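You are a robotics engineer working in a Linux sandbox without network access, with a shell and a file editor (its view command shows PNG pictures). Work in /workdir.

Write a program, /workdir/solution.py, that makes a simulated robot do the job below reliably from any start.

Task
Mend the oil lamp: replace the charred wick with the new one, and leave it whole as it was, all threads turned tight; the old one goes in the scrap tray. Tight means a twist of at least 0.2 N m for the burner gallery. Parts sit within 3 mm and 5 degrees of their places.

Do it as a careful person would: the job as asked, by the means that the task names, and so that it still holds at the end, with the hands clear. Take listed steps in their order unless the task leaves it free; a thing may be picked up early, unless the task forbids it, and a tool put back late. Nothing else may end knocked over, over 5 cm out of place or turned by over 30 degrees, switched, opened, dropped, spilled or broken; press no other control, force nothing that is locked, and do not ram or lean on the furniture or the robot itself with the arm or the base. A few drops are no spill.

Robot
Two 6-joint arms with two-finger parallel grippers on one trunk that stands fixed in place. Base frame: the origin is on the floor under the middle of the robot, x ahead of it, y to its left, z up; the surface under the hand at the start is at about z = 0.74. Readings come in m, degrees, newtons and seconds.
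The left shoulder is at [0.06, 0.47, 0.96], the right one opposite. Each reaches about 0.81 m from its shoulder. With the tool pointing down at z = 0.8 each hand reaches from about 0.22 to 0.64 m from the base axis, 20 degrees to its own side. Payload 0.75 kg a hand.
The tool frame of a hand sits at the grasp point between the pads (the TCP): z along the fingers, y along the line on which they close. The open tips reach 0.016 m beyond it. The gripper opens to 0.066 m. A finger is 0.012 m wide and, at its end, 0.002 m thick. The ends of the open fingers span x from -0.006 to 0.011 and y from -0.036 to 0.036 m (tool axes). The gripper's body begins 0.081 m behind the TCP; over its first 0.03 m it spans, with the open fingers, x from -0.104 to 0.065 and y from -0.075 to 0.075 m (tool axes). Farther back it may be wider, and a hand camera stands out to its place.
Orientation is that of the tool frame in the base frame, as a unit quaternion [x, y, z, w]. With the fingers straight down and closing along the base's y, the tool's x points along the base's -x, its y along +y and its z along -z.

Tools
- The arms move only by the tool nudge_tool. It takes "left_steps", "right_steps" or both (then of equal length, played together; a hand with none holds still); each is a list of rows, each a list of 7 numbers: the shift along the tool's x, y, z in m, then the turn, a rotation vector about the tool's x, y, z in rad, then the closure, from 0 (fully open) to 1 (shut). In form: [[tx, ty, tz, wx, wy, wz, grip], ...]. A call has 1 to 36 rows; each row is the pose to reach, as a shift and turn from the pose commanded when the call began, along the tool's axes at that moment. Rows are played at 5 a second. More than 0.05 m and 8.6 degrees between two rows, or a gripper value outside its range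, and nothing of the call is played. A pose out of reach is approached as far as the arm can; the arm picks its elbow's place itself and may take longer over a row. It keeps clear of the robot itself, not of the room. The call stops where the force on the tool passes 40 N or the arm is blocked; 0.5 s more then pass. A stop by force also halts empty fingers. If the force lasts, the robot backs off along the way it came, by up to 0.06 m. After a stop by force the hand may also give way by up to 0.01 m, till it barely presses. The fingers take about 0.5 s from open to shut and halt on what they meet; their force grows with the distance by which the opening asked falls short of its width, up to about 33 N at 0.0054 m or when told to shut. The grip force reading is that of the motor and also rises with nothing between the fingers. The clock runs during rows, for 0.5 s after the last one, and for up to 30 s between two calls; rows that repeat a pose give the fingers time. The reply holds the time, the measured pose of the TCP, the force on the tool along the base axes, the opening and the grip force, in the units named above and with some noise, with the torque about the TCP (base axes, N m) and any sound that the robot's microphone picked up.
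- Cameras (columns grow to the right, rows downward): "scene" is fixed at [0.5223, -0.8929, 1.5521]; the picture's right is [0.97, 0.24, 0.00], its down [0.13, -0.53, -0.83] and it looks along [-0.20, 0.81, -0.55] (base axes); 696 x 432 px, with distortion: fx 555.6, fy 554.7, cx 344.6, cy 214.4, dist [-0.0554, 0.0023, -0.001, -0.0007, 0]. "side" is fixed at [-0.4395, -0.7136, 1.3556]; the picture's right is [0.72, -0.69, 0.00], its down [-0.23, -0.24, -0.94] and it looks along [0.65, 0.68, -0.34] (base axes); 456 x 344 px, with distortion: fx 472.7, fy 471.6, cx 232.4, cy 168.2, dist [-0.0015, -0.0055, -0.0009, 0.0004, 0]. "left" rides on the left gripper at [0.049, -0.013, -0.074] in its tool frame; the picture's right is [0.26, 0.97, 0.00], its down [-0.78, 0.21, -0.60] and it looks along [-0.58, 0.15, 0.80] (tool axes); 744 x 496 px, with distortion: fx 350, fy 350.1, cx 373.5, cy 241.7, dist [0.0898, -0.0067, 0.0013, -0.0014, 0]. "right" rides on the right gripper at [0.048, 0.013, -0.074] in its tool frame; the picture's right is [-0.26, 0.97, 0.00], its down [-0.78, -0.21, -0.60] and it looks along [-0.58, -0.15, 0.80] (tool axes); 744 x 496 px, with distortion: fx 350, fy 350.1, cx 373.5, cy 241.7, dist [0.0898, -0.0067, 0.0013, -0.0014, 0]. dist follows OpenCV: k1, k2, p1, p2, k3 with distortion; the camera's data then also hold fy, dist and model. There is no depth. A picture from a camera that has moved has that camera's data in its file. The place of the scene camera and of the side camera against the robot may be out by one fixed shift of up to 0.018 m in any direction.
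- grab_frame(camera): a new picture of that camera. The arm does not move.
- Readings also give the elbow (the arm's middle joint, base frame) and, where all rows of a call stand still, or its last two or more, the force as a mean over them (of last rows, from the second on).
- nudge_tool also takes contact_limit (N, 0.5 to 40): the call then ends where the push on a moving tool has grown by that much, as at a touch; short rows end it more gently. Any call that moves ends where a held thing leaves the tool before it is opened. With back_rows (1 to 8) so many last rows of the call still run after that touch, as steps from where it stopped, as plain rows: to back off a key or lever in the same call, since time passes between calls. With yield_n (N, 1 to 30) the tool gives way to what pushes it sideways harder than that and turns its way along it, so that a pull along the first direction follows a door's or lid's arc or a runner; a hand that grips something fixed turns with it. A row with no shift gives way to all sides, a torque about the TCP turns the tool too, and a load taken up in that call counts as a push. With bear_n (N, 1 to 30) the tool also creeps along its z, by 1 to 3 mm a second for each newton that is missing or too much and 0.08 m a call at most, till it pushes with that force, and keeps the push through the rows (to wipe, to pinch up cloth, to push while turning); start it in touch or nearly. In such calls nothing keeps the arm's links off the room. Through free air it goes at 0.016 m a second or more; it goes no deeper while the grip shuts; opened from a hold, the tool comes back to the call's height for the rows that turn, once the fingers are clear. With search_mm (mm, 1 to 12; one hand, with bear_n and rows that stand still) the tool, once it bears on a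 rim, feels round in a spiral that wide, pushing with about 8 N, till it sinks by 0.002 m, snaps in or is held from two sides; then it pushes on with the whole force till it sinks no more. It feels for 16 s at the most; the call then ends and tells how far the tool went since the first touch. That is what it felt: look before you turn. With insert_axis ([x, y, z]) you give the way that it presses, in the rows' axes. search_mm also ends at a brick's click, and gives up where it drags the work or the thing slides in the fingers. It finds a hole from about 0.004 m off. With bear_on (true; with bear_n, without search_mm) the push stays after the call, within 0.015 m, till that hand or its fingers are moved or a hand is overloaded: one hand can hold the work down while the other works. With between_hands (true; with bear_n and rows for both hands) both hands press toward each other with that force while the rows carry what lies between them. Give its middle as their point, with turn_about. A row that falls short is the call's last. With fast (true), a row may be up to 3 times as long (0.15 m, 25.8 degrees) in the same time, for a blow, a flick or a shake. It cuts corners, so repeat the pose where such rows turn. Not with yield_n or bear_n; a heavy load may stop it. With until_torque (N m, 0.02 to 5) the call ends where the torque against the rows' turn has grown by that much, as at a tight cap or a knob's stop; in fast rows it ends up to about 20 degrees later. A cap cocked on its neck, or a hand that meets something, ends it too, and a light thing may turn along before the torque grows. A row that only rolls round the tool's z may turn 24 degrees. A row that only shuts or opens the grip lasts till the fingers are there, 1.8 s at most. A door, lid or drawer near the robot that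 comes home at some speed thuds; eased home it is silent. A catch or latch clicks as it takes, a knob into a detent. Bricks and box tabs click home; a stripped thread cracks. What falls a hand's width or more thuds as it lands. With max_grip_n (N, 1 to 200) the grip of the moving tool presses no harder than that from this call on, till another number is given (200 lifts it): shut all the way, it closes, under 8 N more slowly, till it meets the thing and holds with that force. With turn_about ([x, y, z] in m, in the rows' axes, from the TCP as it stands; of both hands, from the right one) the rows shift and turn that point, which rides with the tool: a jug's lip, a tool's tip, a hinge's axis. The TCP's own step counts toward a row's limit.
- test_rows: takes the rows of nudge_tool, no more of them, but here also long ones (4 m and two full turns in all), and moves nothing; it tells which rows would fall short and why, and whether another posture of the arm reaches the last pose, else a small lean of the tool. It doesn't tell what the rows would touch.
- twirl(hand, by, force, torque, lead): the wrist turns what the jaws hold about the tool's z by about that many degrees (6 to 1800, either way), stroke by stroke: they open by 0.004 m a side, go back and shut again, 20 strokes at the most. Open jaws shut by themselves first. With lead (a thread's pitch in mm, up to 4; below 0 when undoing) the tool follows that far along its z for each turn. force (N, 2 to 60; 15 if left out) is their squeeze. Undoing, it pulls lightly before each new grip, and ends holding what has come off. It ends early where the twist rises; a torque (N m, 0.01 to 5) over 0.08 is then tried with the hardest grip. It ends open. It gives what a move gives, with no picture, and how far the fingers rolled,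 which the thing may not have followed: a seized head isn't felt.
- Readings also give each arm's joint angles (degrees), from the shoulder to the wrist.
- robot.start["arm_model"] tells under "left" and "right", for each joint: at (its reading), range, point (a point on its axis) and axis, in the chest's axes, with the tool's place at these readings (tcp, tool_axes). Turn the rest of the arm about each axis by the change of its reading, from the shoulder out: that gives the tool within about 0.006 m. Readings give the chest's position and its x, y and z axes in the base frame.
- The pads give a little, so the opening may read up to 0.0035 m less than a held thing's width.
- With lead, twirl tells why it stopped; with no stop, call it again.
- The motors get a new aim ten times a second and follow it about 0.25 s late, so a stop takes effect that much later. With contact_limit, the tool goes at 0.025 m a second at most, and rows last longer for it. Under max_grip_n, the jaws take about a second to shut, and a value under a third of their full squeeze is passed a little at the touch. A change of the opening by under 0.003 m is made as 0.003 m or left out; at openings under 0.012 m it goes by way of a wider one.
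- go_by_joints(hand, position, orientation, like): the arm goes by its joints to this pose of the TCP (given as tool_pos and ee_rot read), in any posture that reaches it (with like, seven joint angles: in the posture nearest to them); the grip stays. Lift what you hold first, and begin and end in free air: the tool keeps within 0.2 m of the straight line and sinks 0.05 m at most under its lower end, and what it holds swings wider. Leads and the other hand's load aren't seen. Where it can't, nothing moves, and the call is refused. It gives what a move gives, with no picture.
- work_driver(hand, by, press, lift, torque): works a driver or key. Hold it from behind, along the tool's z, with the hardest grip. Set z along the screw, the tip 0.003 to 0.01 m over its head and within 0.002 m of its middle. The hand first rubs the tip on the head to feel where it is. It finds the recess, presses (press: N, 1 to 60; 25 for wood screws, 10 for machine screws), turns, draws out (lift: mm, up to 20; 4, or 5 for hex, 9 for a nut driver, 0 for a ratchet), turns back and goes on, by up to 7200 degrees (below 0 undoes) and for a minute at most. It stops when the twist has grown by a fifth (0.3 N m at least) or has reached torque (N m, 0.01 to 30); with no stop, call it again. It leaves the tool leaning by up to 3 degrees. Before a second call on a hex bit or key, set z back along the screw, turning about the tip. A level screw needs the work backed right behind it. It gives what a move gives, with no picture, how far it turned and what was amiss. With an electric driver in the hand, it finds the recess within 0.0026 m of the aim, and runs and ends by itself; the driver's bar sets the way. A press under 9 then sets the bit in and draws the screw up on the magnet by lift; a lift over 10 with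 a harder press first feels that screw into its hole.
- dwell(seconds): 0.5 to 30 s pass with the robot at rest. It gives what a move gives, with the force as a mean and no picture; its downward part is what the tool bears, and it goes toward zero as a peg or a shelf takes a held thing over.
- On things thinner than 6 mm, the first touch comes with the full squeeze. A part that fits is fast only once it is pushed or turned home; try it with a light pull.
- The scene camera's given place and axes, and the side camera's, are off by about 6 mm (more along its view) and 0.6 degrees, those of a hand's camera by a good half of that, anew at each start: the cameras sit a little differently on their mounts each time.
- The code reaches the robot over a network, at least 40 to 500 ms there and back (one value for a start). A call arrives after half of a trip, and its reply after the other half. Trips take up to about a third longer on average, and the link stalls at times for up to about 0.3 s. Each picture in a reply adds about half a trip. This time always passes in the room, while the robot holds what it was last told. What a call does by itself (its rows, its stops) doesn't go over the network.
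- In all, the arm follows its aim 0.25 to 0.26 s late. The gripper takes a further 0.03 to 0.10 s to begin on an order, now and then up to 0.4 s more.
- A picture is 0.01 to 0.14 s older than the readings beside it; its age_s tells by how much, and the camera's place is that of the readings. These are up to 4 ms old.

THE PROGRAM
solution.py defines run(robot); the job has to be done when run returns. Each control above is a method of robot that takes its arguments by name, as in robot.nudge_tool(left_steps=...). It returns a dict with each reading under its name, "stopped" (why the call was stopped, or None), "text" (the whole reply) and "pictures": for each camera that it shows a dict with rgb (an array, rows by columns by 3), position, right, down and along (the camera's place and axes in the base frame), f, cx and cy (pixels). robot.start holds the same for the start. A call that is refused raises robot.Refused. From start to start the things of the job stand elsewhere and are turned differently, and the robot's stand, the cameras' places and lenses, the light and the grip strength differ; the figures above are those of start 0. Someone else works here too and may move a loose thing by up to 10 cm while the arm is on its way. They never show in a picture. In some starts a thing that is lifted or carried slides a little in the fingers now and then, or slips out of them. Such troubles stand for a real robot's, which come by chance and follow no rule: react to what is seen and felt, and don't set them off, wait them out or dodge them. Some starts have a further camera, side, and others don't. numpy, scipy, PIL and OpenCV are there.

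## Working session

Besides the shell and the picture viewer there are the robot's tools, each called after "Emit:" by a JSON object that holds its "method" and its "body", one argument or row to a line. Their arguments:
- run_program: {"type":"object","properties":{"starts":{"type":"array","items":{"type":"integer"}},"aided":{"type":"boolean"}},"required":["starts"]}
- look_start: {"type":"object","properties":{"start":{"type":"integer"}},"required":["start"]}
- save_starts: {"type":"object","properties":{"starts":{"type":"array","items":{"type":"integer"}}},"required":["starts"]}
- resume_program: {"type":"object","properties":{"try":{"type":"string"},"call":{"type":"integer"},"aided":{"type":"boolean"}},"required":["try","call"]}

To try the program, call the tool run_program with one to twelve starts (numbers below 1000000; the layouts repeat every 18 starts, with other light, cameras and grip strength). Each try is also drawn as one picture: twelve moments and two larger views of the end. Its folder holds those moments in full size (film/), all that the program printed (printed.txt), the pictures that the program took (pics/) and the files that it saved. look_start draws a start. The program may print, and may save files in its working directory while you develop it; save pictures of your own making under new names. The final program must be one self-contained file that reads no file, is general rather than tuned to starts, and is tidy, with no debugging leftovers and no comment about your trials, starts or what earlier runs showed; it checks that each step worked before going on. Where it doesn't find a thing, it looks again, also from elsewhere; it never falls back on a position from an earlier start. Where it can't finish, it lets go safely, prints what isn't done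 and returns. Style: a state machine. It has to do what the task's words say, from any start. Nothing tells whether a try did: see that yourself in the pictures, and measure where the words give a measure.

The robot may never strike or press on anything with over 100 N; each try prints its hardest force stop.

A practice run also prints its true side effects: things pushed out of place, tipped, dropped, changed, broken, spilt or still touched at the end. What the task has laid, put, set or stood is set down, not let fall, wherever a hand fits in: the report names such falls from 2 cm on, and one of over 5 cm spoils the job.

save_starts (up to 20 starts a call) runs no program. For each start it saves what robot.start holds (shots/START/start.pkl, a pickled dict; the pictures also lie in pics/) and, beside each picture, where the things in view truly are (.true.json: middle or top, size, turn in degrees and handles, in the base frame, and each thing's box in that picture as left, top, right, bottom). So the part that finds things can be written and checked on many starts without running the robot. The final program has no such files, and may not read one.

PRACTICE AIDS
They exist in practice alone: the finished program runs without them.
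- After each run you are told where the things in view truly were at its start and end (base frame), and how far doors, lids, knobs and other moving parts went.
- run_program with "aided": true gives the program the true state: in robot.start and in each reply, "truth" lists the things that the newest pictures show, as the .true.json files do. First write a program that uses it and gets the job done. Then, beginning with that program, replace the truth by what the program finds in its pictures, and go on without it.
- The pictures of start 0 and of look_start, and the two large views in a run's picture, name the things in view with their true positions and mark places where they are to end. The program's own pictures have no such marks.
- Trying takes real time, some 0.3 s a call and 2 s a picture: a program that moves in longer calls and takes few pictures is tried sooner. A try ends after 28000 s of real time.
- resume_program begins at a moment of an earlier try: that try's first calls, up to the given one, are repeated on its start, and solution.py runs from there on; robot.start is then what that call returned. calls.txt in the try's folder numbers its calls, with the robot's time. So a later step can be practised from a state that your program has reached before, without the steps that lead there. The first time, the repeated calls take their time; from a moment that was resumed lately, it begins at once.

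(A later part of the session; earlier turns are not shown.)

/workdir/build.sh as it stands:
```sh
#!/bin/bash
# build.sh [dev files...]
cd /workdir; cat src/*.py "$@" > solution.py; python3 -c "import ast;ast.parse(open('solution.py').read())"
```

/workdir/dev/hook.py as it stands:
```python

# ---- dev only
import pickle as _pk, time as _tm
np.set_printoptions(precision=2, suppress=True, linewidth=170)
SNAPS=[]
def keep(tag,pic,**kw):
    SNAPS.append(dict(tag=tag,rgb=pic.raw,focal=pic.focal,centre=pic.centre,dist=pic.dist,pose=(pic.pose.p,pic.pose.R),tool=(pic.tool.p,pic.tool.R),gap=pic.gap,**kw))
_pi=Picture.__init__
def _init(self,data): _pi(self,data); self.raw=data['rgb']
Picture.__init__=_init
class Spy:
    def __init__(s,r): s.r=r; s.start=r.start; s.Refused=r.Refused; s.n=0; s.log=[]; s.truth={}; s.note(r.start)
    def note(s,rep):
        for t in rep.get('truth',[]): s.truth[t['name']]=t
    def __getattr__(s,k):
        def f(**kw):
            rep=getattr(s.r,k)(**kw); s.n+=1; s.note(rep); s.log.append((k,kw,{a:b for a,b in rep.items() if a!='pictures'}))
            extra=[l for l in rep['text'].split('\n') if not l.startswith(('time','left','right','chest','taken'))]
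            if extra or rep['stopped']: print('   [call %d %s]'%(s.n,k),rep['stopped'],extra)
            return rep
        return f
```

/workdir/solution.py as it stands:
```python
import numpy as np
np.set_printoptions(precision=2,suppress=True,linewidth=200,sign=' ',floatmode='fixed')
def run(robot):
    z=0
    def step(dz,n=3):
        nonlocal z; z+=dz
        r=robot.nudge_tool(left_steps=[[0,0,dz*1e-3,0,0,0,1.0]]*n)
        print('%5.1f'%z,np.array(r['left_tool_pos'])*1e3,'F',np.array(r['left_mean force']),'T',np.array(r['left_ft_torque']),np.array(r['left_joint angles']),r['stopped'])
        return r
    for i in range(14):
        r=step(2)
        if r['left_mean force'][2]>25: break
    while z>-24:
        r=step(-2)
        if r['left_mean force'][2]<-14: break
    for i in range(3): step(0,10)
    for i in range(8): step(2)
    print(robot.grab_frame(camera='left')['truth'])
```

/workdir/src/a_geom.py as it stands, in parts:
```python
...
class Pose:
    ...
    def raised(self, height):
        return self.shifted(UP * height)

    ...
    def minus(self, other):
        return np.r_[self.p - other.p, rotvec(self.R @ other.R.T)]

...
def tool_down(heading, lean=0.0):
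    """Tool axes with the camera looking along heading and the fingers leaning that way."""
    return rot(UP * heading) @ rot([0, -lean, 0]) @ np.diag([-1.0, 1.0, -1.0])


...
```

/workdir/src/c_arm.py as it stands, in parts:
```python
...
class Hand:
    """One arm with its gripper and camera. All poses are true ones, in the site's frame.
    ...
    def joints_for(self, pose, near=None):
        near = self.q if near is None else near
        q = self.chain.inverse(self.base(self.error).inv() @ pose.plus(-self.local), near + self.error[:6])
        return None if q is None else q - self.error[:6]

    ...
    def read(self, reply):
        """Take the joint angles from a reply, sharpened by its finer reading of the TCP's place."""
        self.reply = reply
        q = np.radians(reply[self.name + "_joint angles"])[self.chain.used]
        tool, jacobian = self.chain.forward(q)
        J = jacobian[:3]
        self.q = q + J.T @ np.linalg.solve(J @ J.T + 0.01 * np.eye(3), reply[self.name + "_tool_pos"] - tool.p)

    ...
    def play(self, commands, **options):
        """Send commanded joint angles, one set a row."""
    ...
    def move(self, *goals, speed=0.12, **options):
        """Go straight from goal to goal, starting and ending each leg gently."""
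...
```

```bash
cd /workdir && cut -c1-200 runs/007_start0/printed.txt | head -60
```

```text
  2.0 [ 360.40  129.00  856.20] F [-0.84  0.12  6.29] T [ 0.11 -0.17 -0.07] [48.30 28.30  0.00 89.60  0.80 63.70 -2.10] None
  4.0 [ 360.40  129.00  855.90] F [-0.88  0.64  6.47] T [-0.02  0.18 -0.15] [48.30 28.30  0.00 89.60  0.80 63.70 -2.10] None
  6.0 [ 360.50  129.00  855.80] F [-1.89  2.08 12.22] T [ 0.06  0.15 -0.15] [48.30 28.30  0.00 89.60  0.80 63.60 -2.10] None
  8.0 [ 360.60  128.90  855.70] F [-2.73  3.56 16.22] T [ 0.12  0.16 -0.13] [48.30 28.30  0.00 89.60  0.80 63.50 -2.10] None
 10.0 [ 360.70  128.70  855.50] F [-4.54  4.87 18.31] T [ 0.13  0.18 -0.13] [48.30 28.30  0.00 89.60  0.80 63.40 -2.10] None
 12.0 [ 360.80  128.20  854.30] F [-3.91  4.00 19.55] T [ 0.13  0.17 -0.23] [48.30 28.30  0.00 89.90  0.80 62.90 -2.40] None
 14.0 [ 361.00  128.30  853.70] F [-4.22  4.21 19.86] T [ 0.08  0.17 -0.24] [48.30 28.30  0.00 90.00  0.80 62.60 -2.50] None
 16.0 [ 361.20  128.20  853.10] F [-5.27  5.62 20.49] T [ 0.13  0.17 -0.23] [48.30 28.30  0.00 90.10  0.80 62.40 -2.50] None
 18.0 [ 361.30  128.00  852.80] F [-5.37  6.71 21.22] T [ 0.13  0.16 -0.23] [48.30 28.30  0.00 90.20  0.80 62.20 -2.50] None
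 20.0 [ 361.60  127.70  851.60] F [-5.30  5.75 21.09] T [ 0.10  0.23 -0.28] [48.30 28.30  0.00 90.40  0.80 61.70 -2.70] None
 22.0 [ 361.70  127.50  851.10] F [-6.15  6.94 21.38] T [ 0.11  0.19 -0.29] [48.30 28.40  0.00 90.50  0.80 61.50 -2.70] None
 24.0 [ 361.80  127.20  849.70] F [-5.32  6.00 21.56] T [ 0.05  0.21 -0.28] [48.30 28.40  0.00 90.70  0.80 61.10 -2.80] None
 26.0 [ 361.90  127.20  848.90] F [-5.15  6.44 22.92] T [ 0.05  0.20 -0.29] [48.30 28.40  0.00 90.80  0.80 60.80 -2.80] None
 28.0 [ 362.00  127.00  848.50] F [-6.12  7.80 24.33] T [ 0.08  0.20 -0.29] [48.30 28.50  0.00 90.90  0.80 60.60 -2.80] None
 26.0 [ 361.90  126.90  847.70] F [-5.01  6.01 21.25] T [ 0.05  0.21 -0.33] [48.30 28.60  0.00 90.90  0.80 60.50 -2.80] None
 24.0 [ 361.90  126.90  847.50] F [-4.27  5.59 20.02] T [-0.03  0.09 -0.25] [48.30 28.60  0.00 90.90  0.80 60.50 -2.80] None
 22.0 [ 361.90  126.90  847.40] F [-4.10  5.14 18.64] T [-0.12 -0.05 -0.24] [48.30 28.60  0.00 90.90  0.80 60.50 -2.80] None
 20.0 [ 361.80  126.90  847.50] F [-3.58  3.35 15.71] T [-0.15 -0.04 -0.24] [48.40 28.60  0.00 90.90  0.80 60.60 -2.80] None
 18.0 [ 361.80  126.90  847.50] F [-1.88  2.03 12.85] T [-0.12 -0.07 -0.22] [48.40 28.60  0.00 90.80  0.80 60.60 -2.80] None
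 16.0 [ 361.70  126.90  847.50] F [-1.50  1.02 10.29] T [-0.20 -0.07 -0.20] [48.40 28.70  0.00 90.70  0.80 60.80 -2.80] None
 14.0 [ 361.60  127.00  847.50] F [-0.79 -0.63  7.09] T [-0.13 -0.11 -0.22] [48.40 28.70  0.00 90.60  0.80 61.00 -2.70] None
 12.0 [ 361.50  127.20  847.60] F [ 1.42 -1.65  4.48] T [-0.22 -0.05 -0.14] [48.40 28.80  0.00 90.60  0.80 61.10 -2.50] None
 10.0 [ 361.30  128.00  847.60] F [ 1.86 -1.83  2.62] T [-0.19 -0.10 -0.08] [48.30 28.80  0.00 90.50  0.80 61.40 -2.20] None
  8.0 [ 361.10  129.00  847.60] F [ 1.57 -1.74  0.64] T [-0.18 -0.12 -0.02] [48.20 28.80  0.00 90.50  0.80 61.70 -2.00] None
  6.0 [ 360.80  130.00  847.50] F [ 1.64 -1.57  0.24] T [-0.22 -0.13  0.03] [48.20 28.90  0.00 90.40  0.80 62.10 -1.80] None
  4.0 [ 360.30  131.10  847.50] F [ 0.57  0.66 -0.13] T [-0.23 -0.03  0.05] [48.20 28.90  0.00 90.30  0.80 62.50 -1.60] None
  2.0 [ 359.90  131.70  847.70] F [ 1.07  0.15  0.07] T [-0.23 -0.03  0.06] [48.20 28.90  0.00 90.30  0.80 62.80 -1.50] None
  0.0 [ 358.70  132.50  847.70] F [-0.46  1.18  0.02] T [-0.20 -0.04  0.05] [48.20 29.00  0.00 90.20  0.80 63.30 -1.50] None
 -2.0 [ 358.40  133.40  847.90] F [-1.24  1.39 -1.41] T [-0.15  0.00  0.04] [48.10 29.00  0.00 90.20  0.80 63.70 -1.50] None
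 -4.0 [ 357.50  134.10  847.90] F [-1.21  2.32 -2.74] T [-0.18 -0.08  0.03] [48.10 29.00  0.00 90.10  0.80 64.00 -1.50] None
 -6.0 [ 356.70  134.90  847.90] F [-1.74  2.65 -3.84] T [-0.12 -0.09  0.00] [48.10 29.00  0.00 90.10  0.80 64.40 -1.60] None
 -8.0 [ 356.40  135.30  848.00] F [-3.09  3.01 -4.94] T [-0.06 -0.06  0.06] [48.10 29.10  0.00 90.00  0.80 64.60 -1.60] None
-10.0 [ 355.40  136.30  848.30] F [-3.54  4.04 -5.96] T [-0.06 -0.07 -0.01] [48.10 29.10  0.00 90.00  0.80 65.10 -1.60] None
-12.0 [ 355.30  136.50  848.60] F [-3.02  2.99 -6.12] T [-0.04  0.00 -0.02] [48.10 29.10  0.00 89.90  0.80 65.30 -1.60] None
-14.0 [ 354.90  137.10  848.90] F [-3.06  2.86 -6.48] T [-0.08  0.00  0.03] [48.10 29.10  0.00 89.80  0.80 65.60 -1.60] None
-16.0 [ 354.80  137.00  850.00] F [-3.40  3.58 -6.63] T [-0.13 -0.06  0.02] [48.20 29.10  0.00 89.60  0.80 66.00 -1.70] None
-18.0 [ 355.10  136.70  851.00] F [-3.13  3.18 -6.19] T [-0.12 -0.05  0.05] [48.20 29.10  0.00 89.40  0.80 66.20 -1.70] None
-20.0 [ 354.90  137.00  851.70] F [-2.42  2.77 -7.18] T [-0.07  0.00  0.03] [48.20 29.10  0.00 89.20  0.80 66.70 -1.70] None
-22.0 [ 354.60  137.30  852.20] F [-1.31  2.09 -6.90] T [-0.10 -0.07  0.03] [48.20 29.10  0.00 89.10  0.80 66.90 -1.70] None
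-24.0 [ 354.40  137.40  853.10] F [-1.93  2.34 -7.18] T [-0.05 -0.07  0.00] [48.20 29.10  0.00 89.00  0.80 67.20 -1.70] None
-24.0 [ 355.00  136.70  854.00] F [-1.78  1.97 -7.13] T [-0.11 -0.03  0.00] [48.20 29.10  0.00 88.80  0.80 67.20 -1.70] None
-24.0 [ 355.50  136.20  854.70] F [-1.07  1.36 -6.99] T [-0.07 -0.04  0.04] [48.20 29.00  0.00 88.70  0.80 67.30 -1.70] None
-24.0 [ 355.90  135.90  855.30] F [-0.79  1.16 -6.86] T [-0.08 -0.04  0.01] [48.20 29.00  0.00 88.60  0.80 67.30 -1.70] None
-22.0 [ 356.00  135.70  855.40] F [-0.18  0.14 -6.10] T [ 0.05  0.12  0.01] [48.20 29.00  0.00 88.60  0.80 67.30 -1.70] None
-20.0 [ 356.80  134.80  855.30] F [ 1.50 -1.63 -5.32] T [ 0.06  0.10  0.01] [48.20 29.00  0.00 88.60  0.80 66.90 -1.70] None
-18.0 [ 356.90  134.60  855.20] F [ 0.96 -0.81 -5.11] T [ 0.07  0.05  0.03] [48.20 29.00  0.00 88.60  0.80 66.80 -1.70] None
-16.0 [ 357.60  133.80  854.80] F [ 2.12 -2.12 -5.06] T [ 0.04  0.09  0.02] [48.20 29.00  0.00 88.70  0.80 66.40 -1.70] None
-14.0 [ 357.80  133.40  854.10] F [ 1.78 -1.85 -4.63] T [ 0.11  0.09  0.02] [48.20 29.00  0.00 88.80  0.80 66.00 -1.70] None
-12.0 [ 358.10  133.10  853.70] F [ 1.46 -1.77 -4.19] T [ 0.11  0.11  0.01] [48.20 29.00  0.00 88.90  0.80 65.80 -1.70] None
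-10.0 [ 357.60  133.70  851.70] F [ 1.65 -1.56 -3.78] T [ 0.10  0.07 -0.04] [48.20 29.00  0.00 89.30  0.80 65.30 -1.70] None
 -8.0 [ 357.80  133.60  851.20] F [ 0.70 -0.25 -3.93] T [ 0.03  0.09  0.02] [48.20 29.10  0.00 89.30  0.80 65.10 -1.70] None
[{'name': 'new wick', 'centre': [0.366, 0.013, 0.772], 'size': [0.04, 0.04, 0.04], 'yaw': 107.0, 'tilt': 0, 'foot_top_z': [0.752, 0.792]}, {'name': 'wick tube', 'centre': [0.357, 0.13, 0.866], 'size':
```

```bash
cd /workdir
cat > dev/e3.py <<'E'
def go(robot):
    h=Hand(robot,'left'); L=np.array([0.41,0.125,0]); az=np.arctan2(*(L-h.chain.shoulder)[1::-1])
    h.move(Pose([0.30,0.36,1.05],tool_down(0)),Pose([0.48,0.36,1.0],tool_down(0)),Pose([0.53,0.40,0.88],tool_down(0)))
    robot.dwell(seconds=3)
    out=[]
    def cmd(tag,dq,n=1):
        h.play([h.q_command+dq]*n); out.append((tag,h.reply['time'],h.q_command.copy(),h.q.copy(),np.array(h.reply['left_tool_pos']),np.array(h.reply['left_ee_rot']),h.wrench))
    for j in (2,1,4,0,3):
        e=np.eye(6)[j]*DEG
        for s in (-1,1):
            cmd('step%d'%j,e*s*3.5)
            for i in range(7): cmd('wait%d'%j,e*0)
        st=0.3 if j==1 else 0.15
        for s in (-1,1):
            for i in range(11): cmd('ramp%d'%j,e*s*st)
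    _pk.dump(out,open('id.pkl','wb'))
E
./build.sh dev/hook.py dev/e3.py; python3 - <<'E'
import json
for s in (0,18):
    pass
print(open('/workdir/shots/0/pics/000_scene.true.json').read()[:600])
E
```

```text
{"time_s": 0.0, "things": [{"name": "new wick", "centre": [0.366, 0.013, 0.772], "size": [0.04, 0.04, 0.04], "yaw": 107.0, "tilt": 0, "foot_top_z": [0.752, 0.792], "box": [366, 268, 386, 292]}, {"name": "wick tube", "centre": [0.36, 0.125, 0.862], "size": [0.042, 0.042, 0.031], "yaw": -90.0, "tilt": 0, "foot_top_z": [0.847, 0.878], "box": [377, 209, 392, 222]}, {"name": "flame spreader", "centre": [0.36, 0.125, 0.882], "size": [0.032, 0.032, 0.032], "yaw": -90.0, "tilt": 0, "foot_top_z": [0.866, 0.898], "box": [378, 198, 392, 211]}, {"name": "lamp chimney", "centre": [0.36, 0.125, 0.926], "siz
```

```bash
cd /workdir && sed -i 's/h.move(Pose(\[0.30,0.36,1.05\].*/h.move(Pose([0.38,0.52,1.05],tool_down(0)),Pose([0.51,0.54,1.0],tool_down(0)),Pose([0.52,0.54,0.89],tool_down(0)))/' dev/e3.py && ./build.sh dev/hook.py dev/e3.py
```

```text
(no output)
```

Emit:
{"method": "run_program", "body": {
  "starts": [0,18],
  "aided": true
}}

```text
start 0: the program crashed; ended at 0 s after 0 calls; force stops 0; side effects: none; picture: runs/008_start0/film.png
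truly, at the start (base frame, m): new wick middle [0.366, 0.013, 0.772], turned 107.0 degrees; wick tube middle [0.36, 0.125, 0.862], turned -90.0 degrees; flame spreader middle [0.36, 0.125, 0.882], turned -90.0 degrees; lamp chimney middle [0.36, 0.125, 0.926], turned -90.0 degrees; burner gallery middle [0.36, 0.125, 0.856], turned -90.0 degrees; charred wick middle [0.36, 0.125, 0.864], turned -90.0 degrees; lamp scrap top [0.39, -0.125, 0.756], turned -90.0 degrees; oil lamp middle [0.36, 0.125, 0.816], turned -90.0 degrees; scrap tray middle [0.39, -0.125, 0.761], turned -90.0 degrees; leaflet middle [0.589, 0.157, 0.873], turned -89.0 degrees; parts board middle [0.32, 0.125, 0.746], turned -90.0 degrees
truly, at the end (base frame, m): new wick middle [0.366, 0.013, 0.772], turned 107.0 degrees; wick tube middle [0.36, 0.125, 0.862], turned -90.0 degrees; flame spreader middle [0.36, 0.125, 0.882], turned -90.0 degrees; lamp chimney middle [0.36, 0.125, 0.926], turned -90.0 degrees; burner gallery middle [0.36, 0.125, 0.856], turned -90.0 degrees; charred wick middle [0.36, 0.125, 0.864], turned -90.0 degrees; lamp scrap top [0.39, -0.125, 0.756], turned -90.0 degrees; oil lamp middle [0.36, 0.125, 0.816], turned -90.0 degrees; scrap tray middle [0.39, -0.125, 0.761], turned -90.0 degrees; leaflet middle [0.589, 0.157, 0.873], turned -89.0 degrees; parts board middle [0.32, 0.125, 0.746], turned -90.0 degrees
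Traceback (most recent call last):
KeyError: 'run'

start 18: the program crashed; ended at 0 s after 0 calls; force stops 0; side effects: none; picture: runs/008_start18/film.png
truly, at the start (base frame, m): new wick middle [0.366, 0.013, 0.772], turned 107.0 degrees; wick tube middle [0.36, 0.125, 0.862], turned -90.0 degrees; flame spreader middle [0.36, 0.125, 0.882], turned -90.0 degrees; lamp chimney middle [0.36, 0.125, 0.926], turned -90.0 degrees; burner gallery middle [0.36, 0.125, 0.856], turned -90.0 degrees; charred wick middle [0.36, 0.125, 0.864], turned -90.0 degrees; lamp scrap top [0.39, -0.125, 0.756], turned -90.0 degrees; oil lamp middle [0.36, 0.125, 0.816], turned -90.0 degrees; scrap tray middle [0.39, -0.125, 0.761], turned -90.0 degrees; parts board middle [0.32, 0.125, 0.746], turned -90.0 degrees; leaflet middle [0.589, 0.157, 0.873], turned -89.0 degrees
truly, at the end (base frame, m): new wick middle [0.366, 0.013, 0.772], turned 107.0 degrees; wick tube middle [0.36, 0.125, 0.862], turned -90.0 degrees; flame spreader middle [0.36, 0.125, 0.882], turned -90.0 degrees; lamp chimney middle [0.36, 0.125, 0.926], turned -90.0 degrees; burner gallery middle [0.36, 0.125, 0.856], turned -90.0 degrees; charred wick middle [0.36, 0.125, 0.864], turned -90.0 degrees; lamp scrap top [0.39, -0.125, 0.756], turned -90.0 degrees; oil lamp middle [0.36, 0.125, 0.816], turned -90.0 degrees; scrap tray middle [0.39, -0.125, 0.761], turned -90.0 degrees; parts board middle [0.32, 0.125, 0.746], turned -90.0 degrees; leaflet middle [0.589, 0.157, 0.873], turned -89.0 degrees
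Traceback (most recent call last):
KeyError: 'run'
```

Emit:
{"method": "run_program", "body": {
  "starts": [0,18],
  "aided": true
}}

```text
start 0: the program ran to its end; ended at 176 s after 192 calls; force stops 0; side effects: none; picture: runs/009_start0/film.png
truly, at the start (base frame, m): new wick middle [0.366, 0.013, 0.772], turned 107.0 degrees; wick tube middle [0.36, 0.125, 0.862], turned -90.0 degrees; flame spreader middle [0.36, 0.125, 0.882], turned -90.0 degrees; lamp chimney middle [0.36, 0.125, 0.926], turned -90.0 degrees; burner gallery middle [0.36, 0.125, 0.856], turned -90.0 degrees; charred wick middle [0.36, 0.125, 0.864], turned -90.0 degrees; lamp scrap top [0.39, -0.125, 0.756], turned -90.0 degrees; oil lamp middle [0.36, 0.125, 0.816], turned -90.0 degrees; scrap tray middle [0.39, -0.125, 0.761], turned -90.0 degrees; leaflet middle [0.589, 0.157, 0.873], turned -89.0 degrees; parts board middle [0.32, 0.125, 0.746], turned -90.0 degrees
truly, at the end (base frame, m): new wick middle [0.366, 0.013, 0.772], turned 107.0 degrees; wick tube middle [0.36, 0.125, 0.862], turned -90.0 degrees; flame spreader middle [0.36, 0.125, 0.882], turned -90.0 degrees; lamp chimney middle [0.36, 0.125, 0.926], turned -90.0 degrees; burner gallery middle [0.36, 0.125, 0.856], turned -90.0 degrees; charred wick middle [0.36, 0.125, 0.864], turned -90.0 degrees; lamp scrap top [0.39, -0.125, 0.756], turned -90.0 degrees; oil lamp middle [0.36, 0.125, 0.816], turned -90.0 degrees; scrap tray middle [0.39, -0.125, 0.761], turned -90.0 degrees; parts board middle [0.32, 0.125, 0.746], turned -90.0 degrees; leaflet middle [0.589, 0.157, 0.873], turned -89.0 degrees; yellow t-shirt middle [0.824, 0.286, 0.775], its own corners (two of the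 hem, then the upper outer ends) [[0.848, 0.226, 0.741], [0.801, 0.277, 0.741], [0.835, 0.392, 0.741], [0.863, 0.311, 0.741]], the middle of its top edge [0.845, 0.302, 0.817], 17% lying open

start 18: the program ran to its end; ended at 163 s after 192 calls; force stops 0; side effects: none; picture: runs/009_start18/film.png
truly, at the start (base frame, m): new wick middle [0.366, 0.013, 0.772], turned 107.0 degrees; wick tube middle [0.36, 0.125, 0.862], turned -90.0 degrees; flame spreader middle [0.36, 0.125, 0.882], turned -90.0 degrees; lamp chimney middle [0.36, 0.125, 0.926], turned -90.0 degrees; burner gallery middle [0.36, 0.125, 0.856], turned -90.0 degrees; charred wick middle [0.36, 0.125, 0.864], turned -90.0 degrees; lamp scrap top [0.39, -0.125, 0.756], turned -90.0 degrees; oil lamp middle [0.36, 0.125, 0.816], turned -90.0 degrees; scrap tray middle [0.39, -0.125, 0.761], turned -90.0 degrees; parts board middle [0.32, 0.125, 0.746], turned -90.0 degrees; leaflet middle [0.589, 0.157, 0.873], turned -89.0 degrees
truly, at the end (base frame, m): new wick middle [0.366, 0.013, 0.772], turned 107.0 degrees; wick tube middle [0.36, 0.125, 0.862], turned -90.0 degrees; flame spreader middle [0.36, 0.125, 0.882], turned -90.0 degrees; lamp chimney middle [0.36, 0.125, 0.926], turned -90.0 degrees; burner gallery middle [0.36, 0.125, 0.856], turned -90.0 degrees; charred wick middle [0.36, 0.125, 0.864], turned -90.0 degrees; lamp scrap top [0.39, -0.125, 0.756], turned -90.0 degrees; scrap tray middle [0.39, -0.125, 0.761], turned -90.0 degrees; oil lamp middle [0.36, 0.125, 0.816], turned -90.0 degrees; parts board middle [0.32, 0.125, 0.746], turned -90.0 degrees; leaflet middle [0.589, 0.157, 0.873], turned -89.0 degrees; yellow t-shirt middle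 [0.824, 0.286, 0.775], its own corners (two of the hem, then the upper outer ends) [[0.849, 0.226, 0.741], [0.801, 0.277, 0.741], [0.835, 0.392, 0.741], [0.863, 0.31, 0.741]], the middle of its top edge [0.845, 0.302, 0.817], 17% lying open
```

```bash
cd /workdir && cat > /tmp/b.py <<'E'
import pickle,numpy as np,sys
np.set_printoptions(precision=2,suppress=True,linewidth=220,sign=' ',floatmode='fixed')
DEG=np.pi/180
for run in sys.argv[1:]:
    out=pickle.load(open('runs/%s/id.pkl'%run,'rb'))
    print(run)
    for j in (2,1,4,0,3):
        rows=[o for o in out if o[0][-1]==str(j)]
        L=np.array([(o[2]-o[3])/DEG for o in rows]); 
        print('joint',j,'step-',L[:8,j],'step+',L[8:16,j]); print('   ramp-',L[16:27,j],'ramp+',L[27:,j])
        for k in (1,2,4):
            if k!=j and j in (1,2,4): print('      other',k,L[[0,1,7,8,9,15,20,26,31,37],k])
E
python3 /tmp/b.py 009_start0 009_start18
```

```text
009_start0
joint 2 step- [-0.89 -0.79 -0.71 -0.68 -0.62 -0.63 -0.60 -0.54] step+ [ 0.54  0.24  0.18  0.15  0.10  0.08  0.07  0.05]
   ramp- [-0.16 -0.28 -0.40 -0.38 -0.26 -0.39 -0.27 -0.31 -0.45 -0.40 -0.27] ramp+ [-0.04  0.12  0.26  0.33  0.20  0.15  0.29  0.27  0.23  0.17  0.26]
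      other 1 [ 0.41  0.40  0.31  0.31  0.29  0.27  0.19  0.12  0.10  0.04]
      other 4 [-0.11 -0.11 -0.05 -0.09 -0.08 -0.03  0.08 -0.24  0.08  0.23]
joint 1 step- [-2.14 -2.04 -2.02 -1.99 -1.98 -1.95 -1.92 -1.88] step+ [ 0.43  0.28  0.26  0.25  0.22  0.21  0.20  0.17]
   ramp- [-0.13 -0.45 -0.76 -1.03 -1.34 -1.61 -1.90 -2.13 -2.29 -2.04 -2.22] ramp+ [-1.88 -1.57 -1.20 -0.90 -0.60 -0.27 -0.03  0.26  0.51  0.54  0.43]
      other 2 [ 0.20  0.16  0.12  0.19  0.18  0.19  0.23  0.27  0.19  0.11]
      other 4 [-0.04 -0.03 -0.01 -0.14 -0.12 -0.11 -0.28 -0.13  0.08 -0.02]
joint 4 step- [-0.81 -0.56 -0.55 -0.53 -0.52 -0.52 -0.52 -0.55] step+ [-0.05 -0.06 -0.06 -0.05 -0.12 -0.12 -0.14 -0.14]
   ramp- [-0.29 -0.33 -0.47 -0.62 -0.17 -0.33 -0.47 -0.61 -0.30 -0.42 -0.56] ramp+ [-0.41 -0.19 -0.02 -0.16 -0.02  0.13 -0.02  0.13  0.28  0.15  0.31]
      other 1 [ 0.20  0.20  0.11  0.12  0.11  0.03 -0.04 -0.08 -0.12 -0.15]
      other 2 [ 0.11  0.14  0.25  0.26  0.25  0.29  0.27  0.22  0.19  0.10]
joint 0 step- [-0.40 -0.30 -0.28 -0.28 -0.27 -0.27 -0.26 -0.26] step+ [ 0.18  0.09  0.08  0.07  0.07  0.05  0.04  0.04]
   ramp- [-0.11 -0.26 -0.33 -0.38 -0.32 -0.40 -0.37 -0.43 -0.35 -0.40 -0.34] ramp+ [-0.18 -0.03  0.02  0.05  0.03 -0.06  0.01  0.04 -0.05 -0.02  0.03]
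joint 3 step- [-0.80 -0.70 -0.71 -0.71 -0.71 -0.72 -0.72 -0.72] step+ [-0.32 -0.50 -0.50 -0.50 -0.50 -0.50 -0.51 -0.51]
   ramp- [-0.66 -0.81 -0.95 -0.63 -0.74 -0.89 -1.04 -0.58 -0.65 -0.80 -0.95] ramp+ [-0.83 -0.67 -0.52 -0.38 -0.49 -0.34 -0.19 -0.45 -0.30 -0.45 -0.60]
009_start18
joint 2 step- [-0.56 -0.49 -0.46 -0.48 -0.46 -0.43 -0.40 -0.35] step+ [ 0.66  0.57  0.53  0.51  0.49  0.43  0.41  0.40]
   ramp- [ 0.24  0.10 -0.04 -0.19 -0.33 -0.43 -0.42 -0.30 -0.38 -0.51 -0.64] ramp+ [-0.44 -0.28 -0.11  0.01  0.11  0.03  0.17  0.24  0.16  0.19  0.31]
      other 1 [ 0.20  0.18  0.17  0.14  0.14  0.07  0.02 -0.03 -0.08 -0.13]
      other 4 [-0.22 -0.24 -0.18 -0.16 -0.15 -0.14  0.05  0.17  0.14  0.17]
joint 1 step- [-2.32 -2.06 -2.04 -2.02 -2.00 -1.97 -1.95 -1.91] step+ [ 0.30  0.15  0.13  0.13  0.09  0.08  0.07  0.06]
   ramp- [-0.22 -0.53 -0.85 -1.12 -1.42 -1.68 -1.98 -2.12 -2.30 -2.27 -2.34] ramp+ [-2.02 -1.66 -1.35 -1.03 -0.75 -0.46 -0.15  0.14  0.31  0.35  0.29]
      other 2 [ 0.31  0.25  0.15  0.18  0.19  0.17  0.10  0.10 -0.01 -0.02]
      other 4 [-0.24 -0.19 -0.21 -0.17 -0.14 -0.16 -0.15 -0.14  0.16  0.03]
joint 4 step- [-0.54 -0.25 -0.27 -0.26 -0.26 -0.24 -0.17 -0.16] step+ [ 0.24  0.15  0.14  0.13  0.12  0.06  0.06  0.07]
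   ramp- [-0.09 -0.32 -0.37 -0.45  0.03 -0.04 -0.19 -0.35 -0.48 -0.16 -0.31] ramp+ [-0.09  0.06  0.11  0.18  0.31  0.16  0.29  0.12  0.26  0.14  0.27]
      other 1 [ 0.16  0.14  0.08  0.08  0.07 -0.01 -0.05 -0.09 -0.11 -0.14]
      other 2 [-0.00 -0.03 -0.02 -0.02 -0.01  0.02  0.01  0.01 -0.05 -0.09]
joint 0 step- [-0.22 -0.19 -0.18 -0.18 -0.17 -0.15 -0.14 -0.14] step+ [ 0.16  0.06  0.06  0.08  0.08  0.07  0.07  0.06]
   ramp- [-0.09 -0.15 -0.19 -0.25 -0.29 -0.31 -0.26 -0.30 -0.36 -0.12 -0.11] ramp+ [ 0.07  0.21  0.14  0.08  0.07  0.14 -0.01  0.07  0.13  0.17  0.21]
joint 3 step- [-1.32 -1.21 -1.21 -1.21 -1.18 -1.18 -1.18 -1.18] step+ [-0.69 -0.79 -0.80 -0.80 -0.81 -0.81 -0.81 -0.82]
   ramp- [-0.93 -1.09 -1.13 -1.28 -1.33 -0.87 -0.94 -1.09 -0.94 -1.08 -1.23] ramp+ [-1.11 -0.96 -0.78 -0.83 -0.68 -0.73 -0.59 -0.64 -0.79 -0.64 -0.69]
```

```bash
cd /workdir
cat > dev/e4.py <<'E'
def go(robot):
    h=Hand(robot,'left')
    h.move(Pose([0.38,0.52,1.05],tool_down(0)),Pose([0.51,0.54,1.0],tool_down(0)))
    for G,amp,prof in ((Pose([0.52,0.54,0.92],tool_down(0)),0.6,(0.4,0.8,1)),(Pose([0.53,0.55,0.92],tool_down(0.1)),1.0,(0.35,0.65,0.85,0.95,1)),(Pose([0.42,0.53,0.88],tool_down(0)),0.6,(1,)),(Pose([0.50,0.53,0.90],tool_down(0)),1.0,(0.5,1))):
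        h.move(G.raised(0.03),G,hold=4); qg=h.joints_for(G); d=np.sign(h.joints_for(G.raised(-0.01))-qg); d[[0,3,5]]=1
        half=np.array([0.15,1.15,0.35,0.12,0.2,0.1])*DEG
        lead=h.q_command-h.q; print('d',d,'first',(G.minus(h.pose))[:3]*1e3)
        A=np.array([0.6,0.6,1,1,1,1])*amp*DEG
        for it in range(7):
            out=qg+lead-d*(2*half+A); back=qg+lead-d*A
            h.play([out]*3+[back+d*A*s for s in prof]+[qg+lead]*3)
            miss=qg-h.q; e=G.minus(h.pose); print(it,'xyz',e[:3]*1e3,'joint',miss/DEG)
            lead=lead+miss*(1.0 if it==0 else 0.6)
        robot.dwell(seconds=3); h.play([h.q_command]); print('  after wait',G.minus(h.pose)[:3]*1e3)
        for k in (1,2,3):
            g=G.raised(-0.01*k); qs=[h.joints_for(G.raised(-0.01*(k-1+s)))+lead for s in (0.35,0.7,0.9,1)]
            h.play(qs+qs[-1:]*3); print('  down',g.minus(h.pose)[:3]*1e3)
E
./build.sh dev/hook.py dev/e4.py
```

```text
(no output)
```

Emit:
{"method": "run_program", "body": {
  "starts": [18],
  "aided": true
}}

```text
start 18: the program ran to its end; ended at 124 s after 53 calls; force stops 0; side effects: none; picture: runs/010_start18/film.png
truly, at the start (base frame, m): new wick middle [0.366, 0.013, 0.772], turned 107.0 degrees; wick tube middle [0.36, 0.125, 0.862], turned -90.0 degrees; flame spreader middle [0.36, 0.125, 0.882], turned -90.0 degrees; lamp chimney middle [0.36, 0.125, 0.926], turned -90.0 degrees; burner gallery middle [0.36, 0.125, 0.856], turned -90.0 degrees; charred wick middle [0.36, 0.125, 0.864], turned -90.0 degrees; lamp scrap top [0.39, -0.125, 0.756], turned -90.0 degrees; oil lamp middle [0.36, 0.125, 0.816], turned -90.0 degrees; scrap tray middle [0.39, -0.125, 0.761], turned -90.0 degrees; parts board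 middle [0.32, 0.125, 0.746], turned -90.0 degrees; leaflet middle [0.589, 0.157, 0.873], turned -89.0 degrees
truly, at the end (base frame, m): new wick middle [0.366, 0.013, 0.772], turned 107.0 degrees; wick tube middle [0.36, 0.125, 0.862], turned -90.0 degrees; flame spreader middle [0.36, 0.125, 0.882], turned -90.0 degrees; lamp chimney middle [0.36, 0.125, 0.926], turned -90.0 degrees; burner gallery middle [0.36, 0.125, 0.856], turned -90.0 degrees; charred wick middle [0.36, 0.125, 0.864], turned -90.0 degrees; lamp scrap top [0.39, -0.125, 0.756], turned -90.0 degrees; scrap tray middle [0.39, -0.125, 0.761], turned -90.0 degrees; oil lamp middle [0.36, 0.125, 0.816], turned -90.0 degrees; parts board middle [0.32, 0.125, 0.746], turned -90.0 degrees; leaflet middle [0.589, 0.157, 0.873], turned -89.0 degrees; yellow t-shirt middle [0.824, 0.286, 0.775], its own corners (two of the hem, then the upper outer ends) [[0.849, 0.226, 0.741], [0.801, 0.277, 0.741], [0.835, 0.392, 0.741], [0.863, 0.31, 0.741]], the middle of its top edge [0.845, 0.302, 0.817], 17% lying open
23  0.36  0.3  -0.3   0.18]
1 xyz [0.49 1.42 0.61] joint [-0.13  0.13 -0.34 -0.09  0.26 -0.42]
2 xyz [ 0.01  0.6  -0.39] joint [-0.07  0.05 -0.01 -0.   -0.02 -0.22]
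3 xyz [0.01 0.01 0.39] joint [ 0.04 -0.02 -0.05 -0.1   0.08 -0.02]
4 xyz [-0.41  0.1  -0.3 ] joint [ 0.02  0.01  0.04 -0.1   0.05  0.08]
5 xyz [-0.27  0.22 -0.62] joint [-0.04 -0.04  0.18  0.01 -0.19  0.08]
6 xyz [ 0.57 -0.2   0.31] joint [ 0.03  0.14 -0.28  0.    0.23  0.18]
  after wait [1.1  0.51 1.9 ]
  down [-0.1   0.41 -0.5 ]
  down [ 0.51  0.7  -0.3 ]
  down [0.1  0.79 0.08]
d [ 1.  1.  1.  1. -1.  1.] first [ 0.92 -1.1   1.68]
0 xyz [ 0.11 -1.9  -0.31] joint [ 0.11 -0.    0.06  0.3  -0.02  0.21]
1 xyz [-0.44  0.49 -0.28] joint [ 0.01 -0.04  0.13 -0.2  -0.07  0.21]
2 xyz [-0.08  0.3   0.69] joint [-0.08 -0.01 -0.13  0.1   0.19 -0.39]
3 xyz [-0.    0.01  0.18] joint [ 0.04 -0.04  0.03 -0.09 -0.03  0.41]
4 xyz [ 0.86  0.19 -0.29] joint [-0.    0.03  0.01 -0.01 -0.27 -0.29]
5 xyz [-0.5   0.09 -0.29] joint [-0.1   0.05 -0.03  0.19  0.16  0.01]
6 xyz [-0.6 -0.7 -0.3] joint [ 0.11 -0.07  0.17 -0.1  -0.03 -0.19]
  after wait [ 0.31 -0.01  1.09]
  down [0.36 0.82 0.51]
  down [-0.29  1.4   0.4 ]
  down [-0.23  1.2   0.3 ]
d [ 1.  1.  1.  1. -1.  1.] first [-0.62  1.11  0.01]
0 xyz [-0.2  -1.06 -0.4 ] joint [ 0.1   0.14 -0.12  0.13  0.26  0.17]
1 xyz [ 0.6  0.5 -0.1] joint [-0.1   0.04 -0.04  0.09 -0.14  0.07]
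2 xyz [0.4  1.39 0.79] joint [-0.01 -0.09 -0.06 -0.42 -0.05 -0.03]
3 xyz [-0.53 -0.57 -0.5 ] joint [-0.03 -0.07  0.21  0.22 -0.18 -0.33]
4 xyz [-0.02 -0.61  0.22] joint [ 0.1  -0.13  0.14 -0.01 -0.17  0.07]
5 xyz [-0.52 -0.29 -0.29] joint [ 0.03 -0.05  0.14  0.   -0.07 -0.03]
6 xyz [ 0.56  0.49 -0.57] joint [-0.1   0.28 -0.28  0.09  0.21 -0.03]
  after wait [1.19 0.91 0.8 ]
  down [-0.42  0.9   0.22]
  down [-0.61  0.99  0.41]
  down [-1.01  1.21 -0.02]
d [ 1.  1.  1.  1. -1.  1.] first [-0.42  2.31  0.3 ]
0 xyz [ 0.01 -1.09  0.08] joint [ 0.14  0.04 -0.08  0.01  0.16  0.07]
1 xyz [ 0.8  -0.61 -0.52] joint [ 0.1   0.32 -0.41 -0.01  0.35  0.07]
2 xyz [ 0.4 -0.7 -0.1] joint [ 0.1   0.07 -0.09 -0.01  0.04  0.17]
3 xyz [-1.11  0.82  0.48] joint [-0.13 -0.36  0.48  0.02 -0.37 -0.03]
4 xyz [ 0.19  0.11 -0.49] joint [-0.06  0.11 -0.08  0.11  0.03 -0.13]
5 xyz [-0.33  1.02  0.12] joint [-0.14 -0.08  0.1   0.02 -0.09 -0.23]
6 xyz [ 0.6 -0.2 -0.2] joint [ 0.12  0.08 -0.08 -0.2  -0.06  0.47]
  after wait [1.3  0.29 1.29]
  down [-0.39  0.92 -0.1 ]
  down [-0.39  1.3  -0.02]
  down [-0.41  1.3   0.11]
```

```bash
cd /workdir && cat runs/010_start18/printed.txt | cut -c1-150
```

```text
d [ 1.  1.  1.  1. -1.  1.] first [0.3  2.21 2.29]
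0 xyz [-0.28 -2.19  0.08] joint [ 0.14 -0.23  0.36  0.3  -0.3   0.18]
1 xyz [0.49 1.42 0.61] joint [-0.13  0.13 -0.34 -0.09  0.26 -0.42]
2 xyz [ 0.01  0.6  -0.39] joint [-0.07  0.05 -0.01 -0.   -0.02 -0.22]
3 xyz [0.01 0.01 0.39] joint [ 0.04 -0.02 -0.05 -0.1   0.08 -0.02]
4 xyz [-0.41  0.1  -0.3 ] joint [ 0.02  0.01  0.04 -0.1   0.05  0.08]
5 xyz [-0.27  0.22 -0.62] joint [-0.04 -0.04  0.18  0.01 -0.19  0.08]
6 xyz [ 0.57 -0.2   0.31] joint [ 0.03  0.14 -0.28  0.    0.23  0.18]
  after wait [1.1  0.51 1.9 ]
  down [-0.1   0.41 -0.5 ]
  down [ 0.51  0.7  -0.3 ]
  down [0.1  0.79 0.08]
d [ 1.  1.  1.  1. -1.  1.] first [ 0.92 -1.1   1.68]
0 xyz [ 0.11 -1.9  -0.31] joint [ 0.11 -0.    0.06  0.3  -0.02  0.21]
1 xyz [-0.44  0.49 -0.28] joint [ 0.01 -0.04  0.13 -0.2  -0.07  0.21]
2 xyz [-0.08  0.3   0.69] joint [-0.08 -0.01 -0.13  0.1   0.19 -0.39]
3 xyz [-0.    0.01  0.18] joint [ 0.04 -0.04  0.03 -0.09 -0.03  0.41]
4 xyz [ 0.86  0.19 -0.29] joint [-0.    0.03  0.01 -0.01 -0.27 -0.29]
5 xyz [-0.5   0.09 -0.29] joint [-0.1   0.05 -0.03  0.19  0.16  0.01]
6 xyz [-0.6 -0.7 -0.3] joint [ 0.11 -0.07  0.17 -0.1  -0.03 -0.19]
  after wait [ 0.31 -0.01  1.09]
  down [0.36 0.82 0.51]
  down [-0.29  1.4   0.4 ]
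  down [-0.23  1.2   0.3 ]
d [ 1.  1.  1.  1. -1.  1.] first [-0.62  1.11  0.01]
0 xyz [-0.2  -1.06 -0.4 ] joint [ 0.1   0.14 -0.12  0.13  0.26  0.17]
1 xyz [ 0.6  0.5 -0.1] joint [-0.1   0.04 -0.04  0.09 -0.14  0.07]
2 xyz [0.4  1.39 0.79] joint [-0.01 -0.09 -0.06 -0.42 -0.05 -0.03]
3 xyz [-0.53 -0.57 -0.5 ] joint [-0.03 -0.07  0.21  0.22 -0.18 -0.33]
4 xyz [-0.02 -0.61  0.22] joint [ 0.1  -0.13  0.14 -0.01 -0.17  0.07]
5 xyz [-0.52 -0.29 -0.29] joint [ 0.03 -0.05  0.14  0.   -0.07 -0.03]
6 xyz [ 0.56  0.49 -0.57] joint [-0.1   0.28 -0.28  0.09  0.21 -0.03]
  after wait [1.19 0.91 0.8 ]
  down [-0.42  0.9   0.22]
  down [-0.61  0.99  0.41]
  down [-1.01  1.21 -0.02]
d [ 1.  1.  1.  1. -1.  1.] first [-0.42  2.31  0.3 ]
0 xyz [ 0.01 -1.09  0.08] joint [ 0.14  0.04 -0.08  0.01  0.16  0.07]
1 xyz [ 0.8  -0.61 -0.52] joint [ 0.1   0.32 -0.41 -0.01  0.35  0.07]
2 xyz [ 0.4 -0.7 -0.1] joint [ 0.1   0.07 -0.09 -0.01  0.04  0.17]
3 xyz [-1.11  0.82  0.48] joint [-0.13 -0.36  0.48  0.02 -0.37 -0.03]
4 xyz [ 0.19  0.11 -0.49] joint [-0.06  0.11 -0.08  0.11  0.03 -0.13]
5 xyz [-0.33  1.02  0.12] joint [-0.14 -0.08  0.1   0.02 -0.09 -0.23]
6 xyz [ 0.6 -0.2 -0.2] joint [ 0.12  0.08 -0.08 -0.2  -0.06  0.47]
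  after wait [1.3  0.29 1.29]
  down [-0.39  0.92 -0.1 ]
  down [-0.39  1.3  -0.02]
  down [-0.41  1.3   0.11]
```

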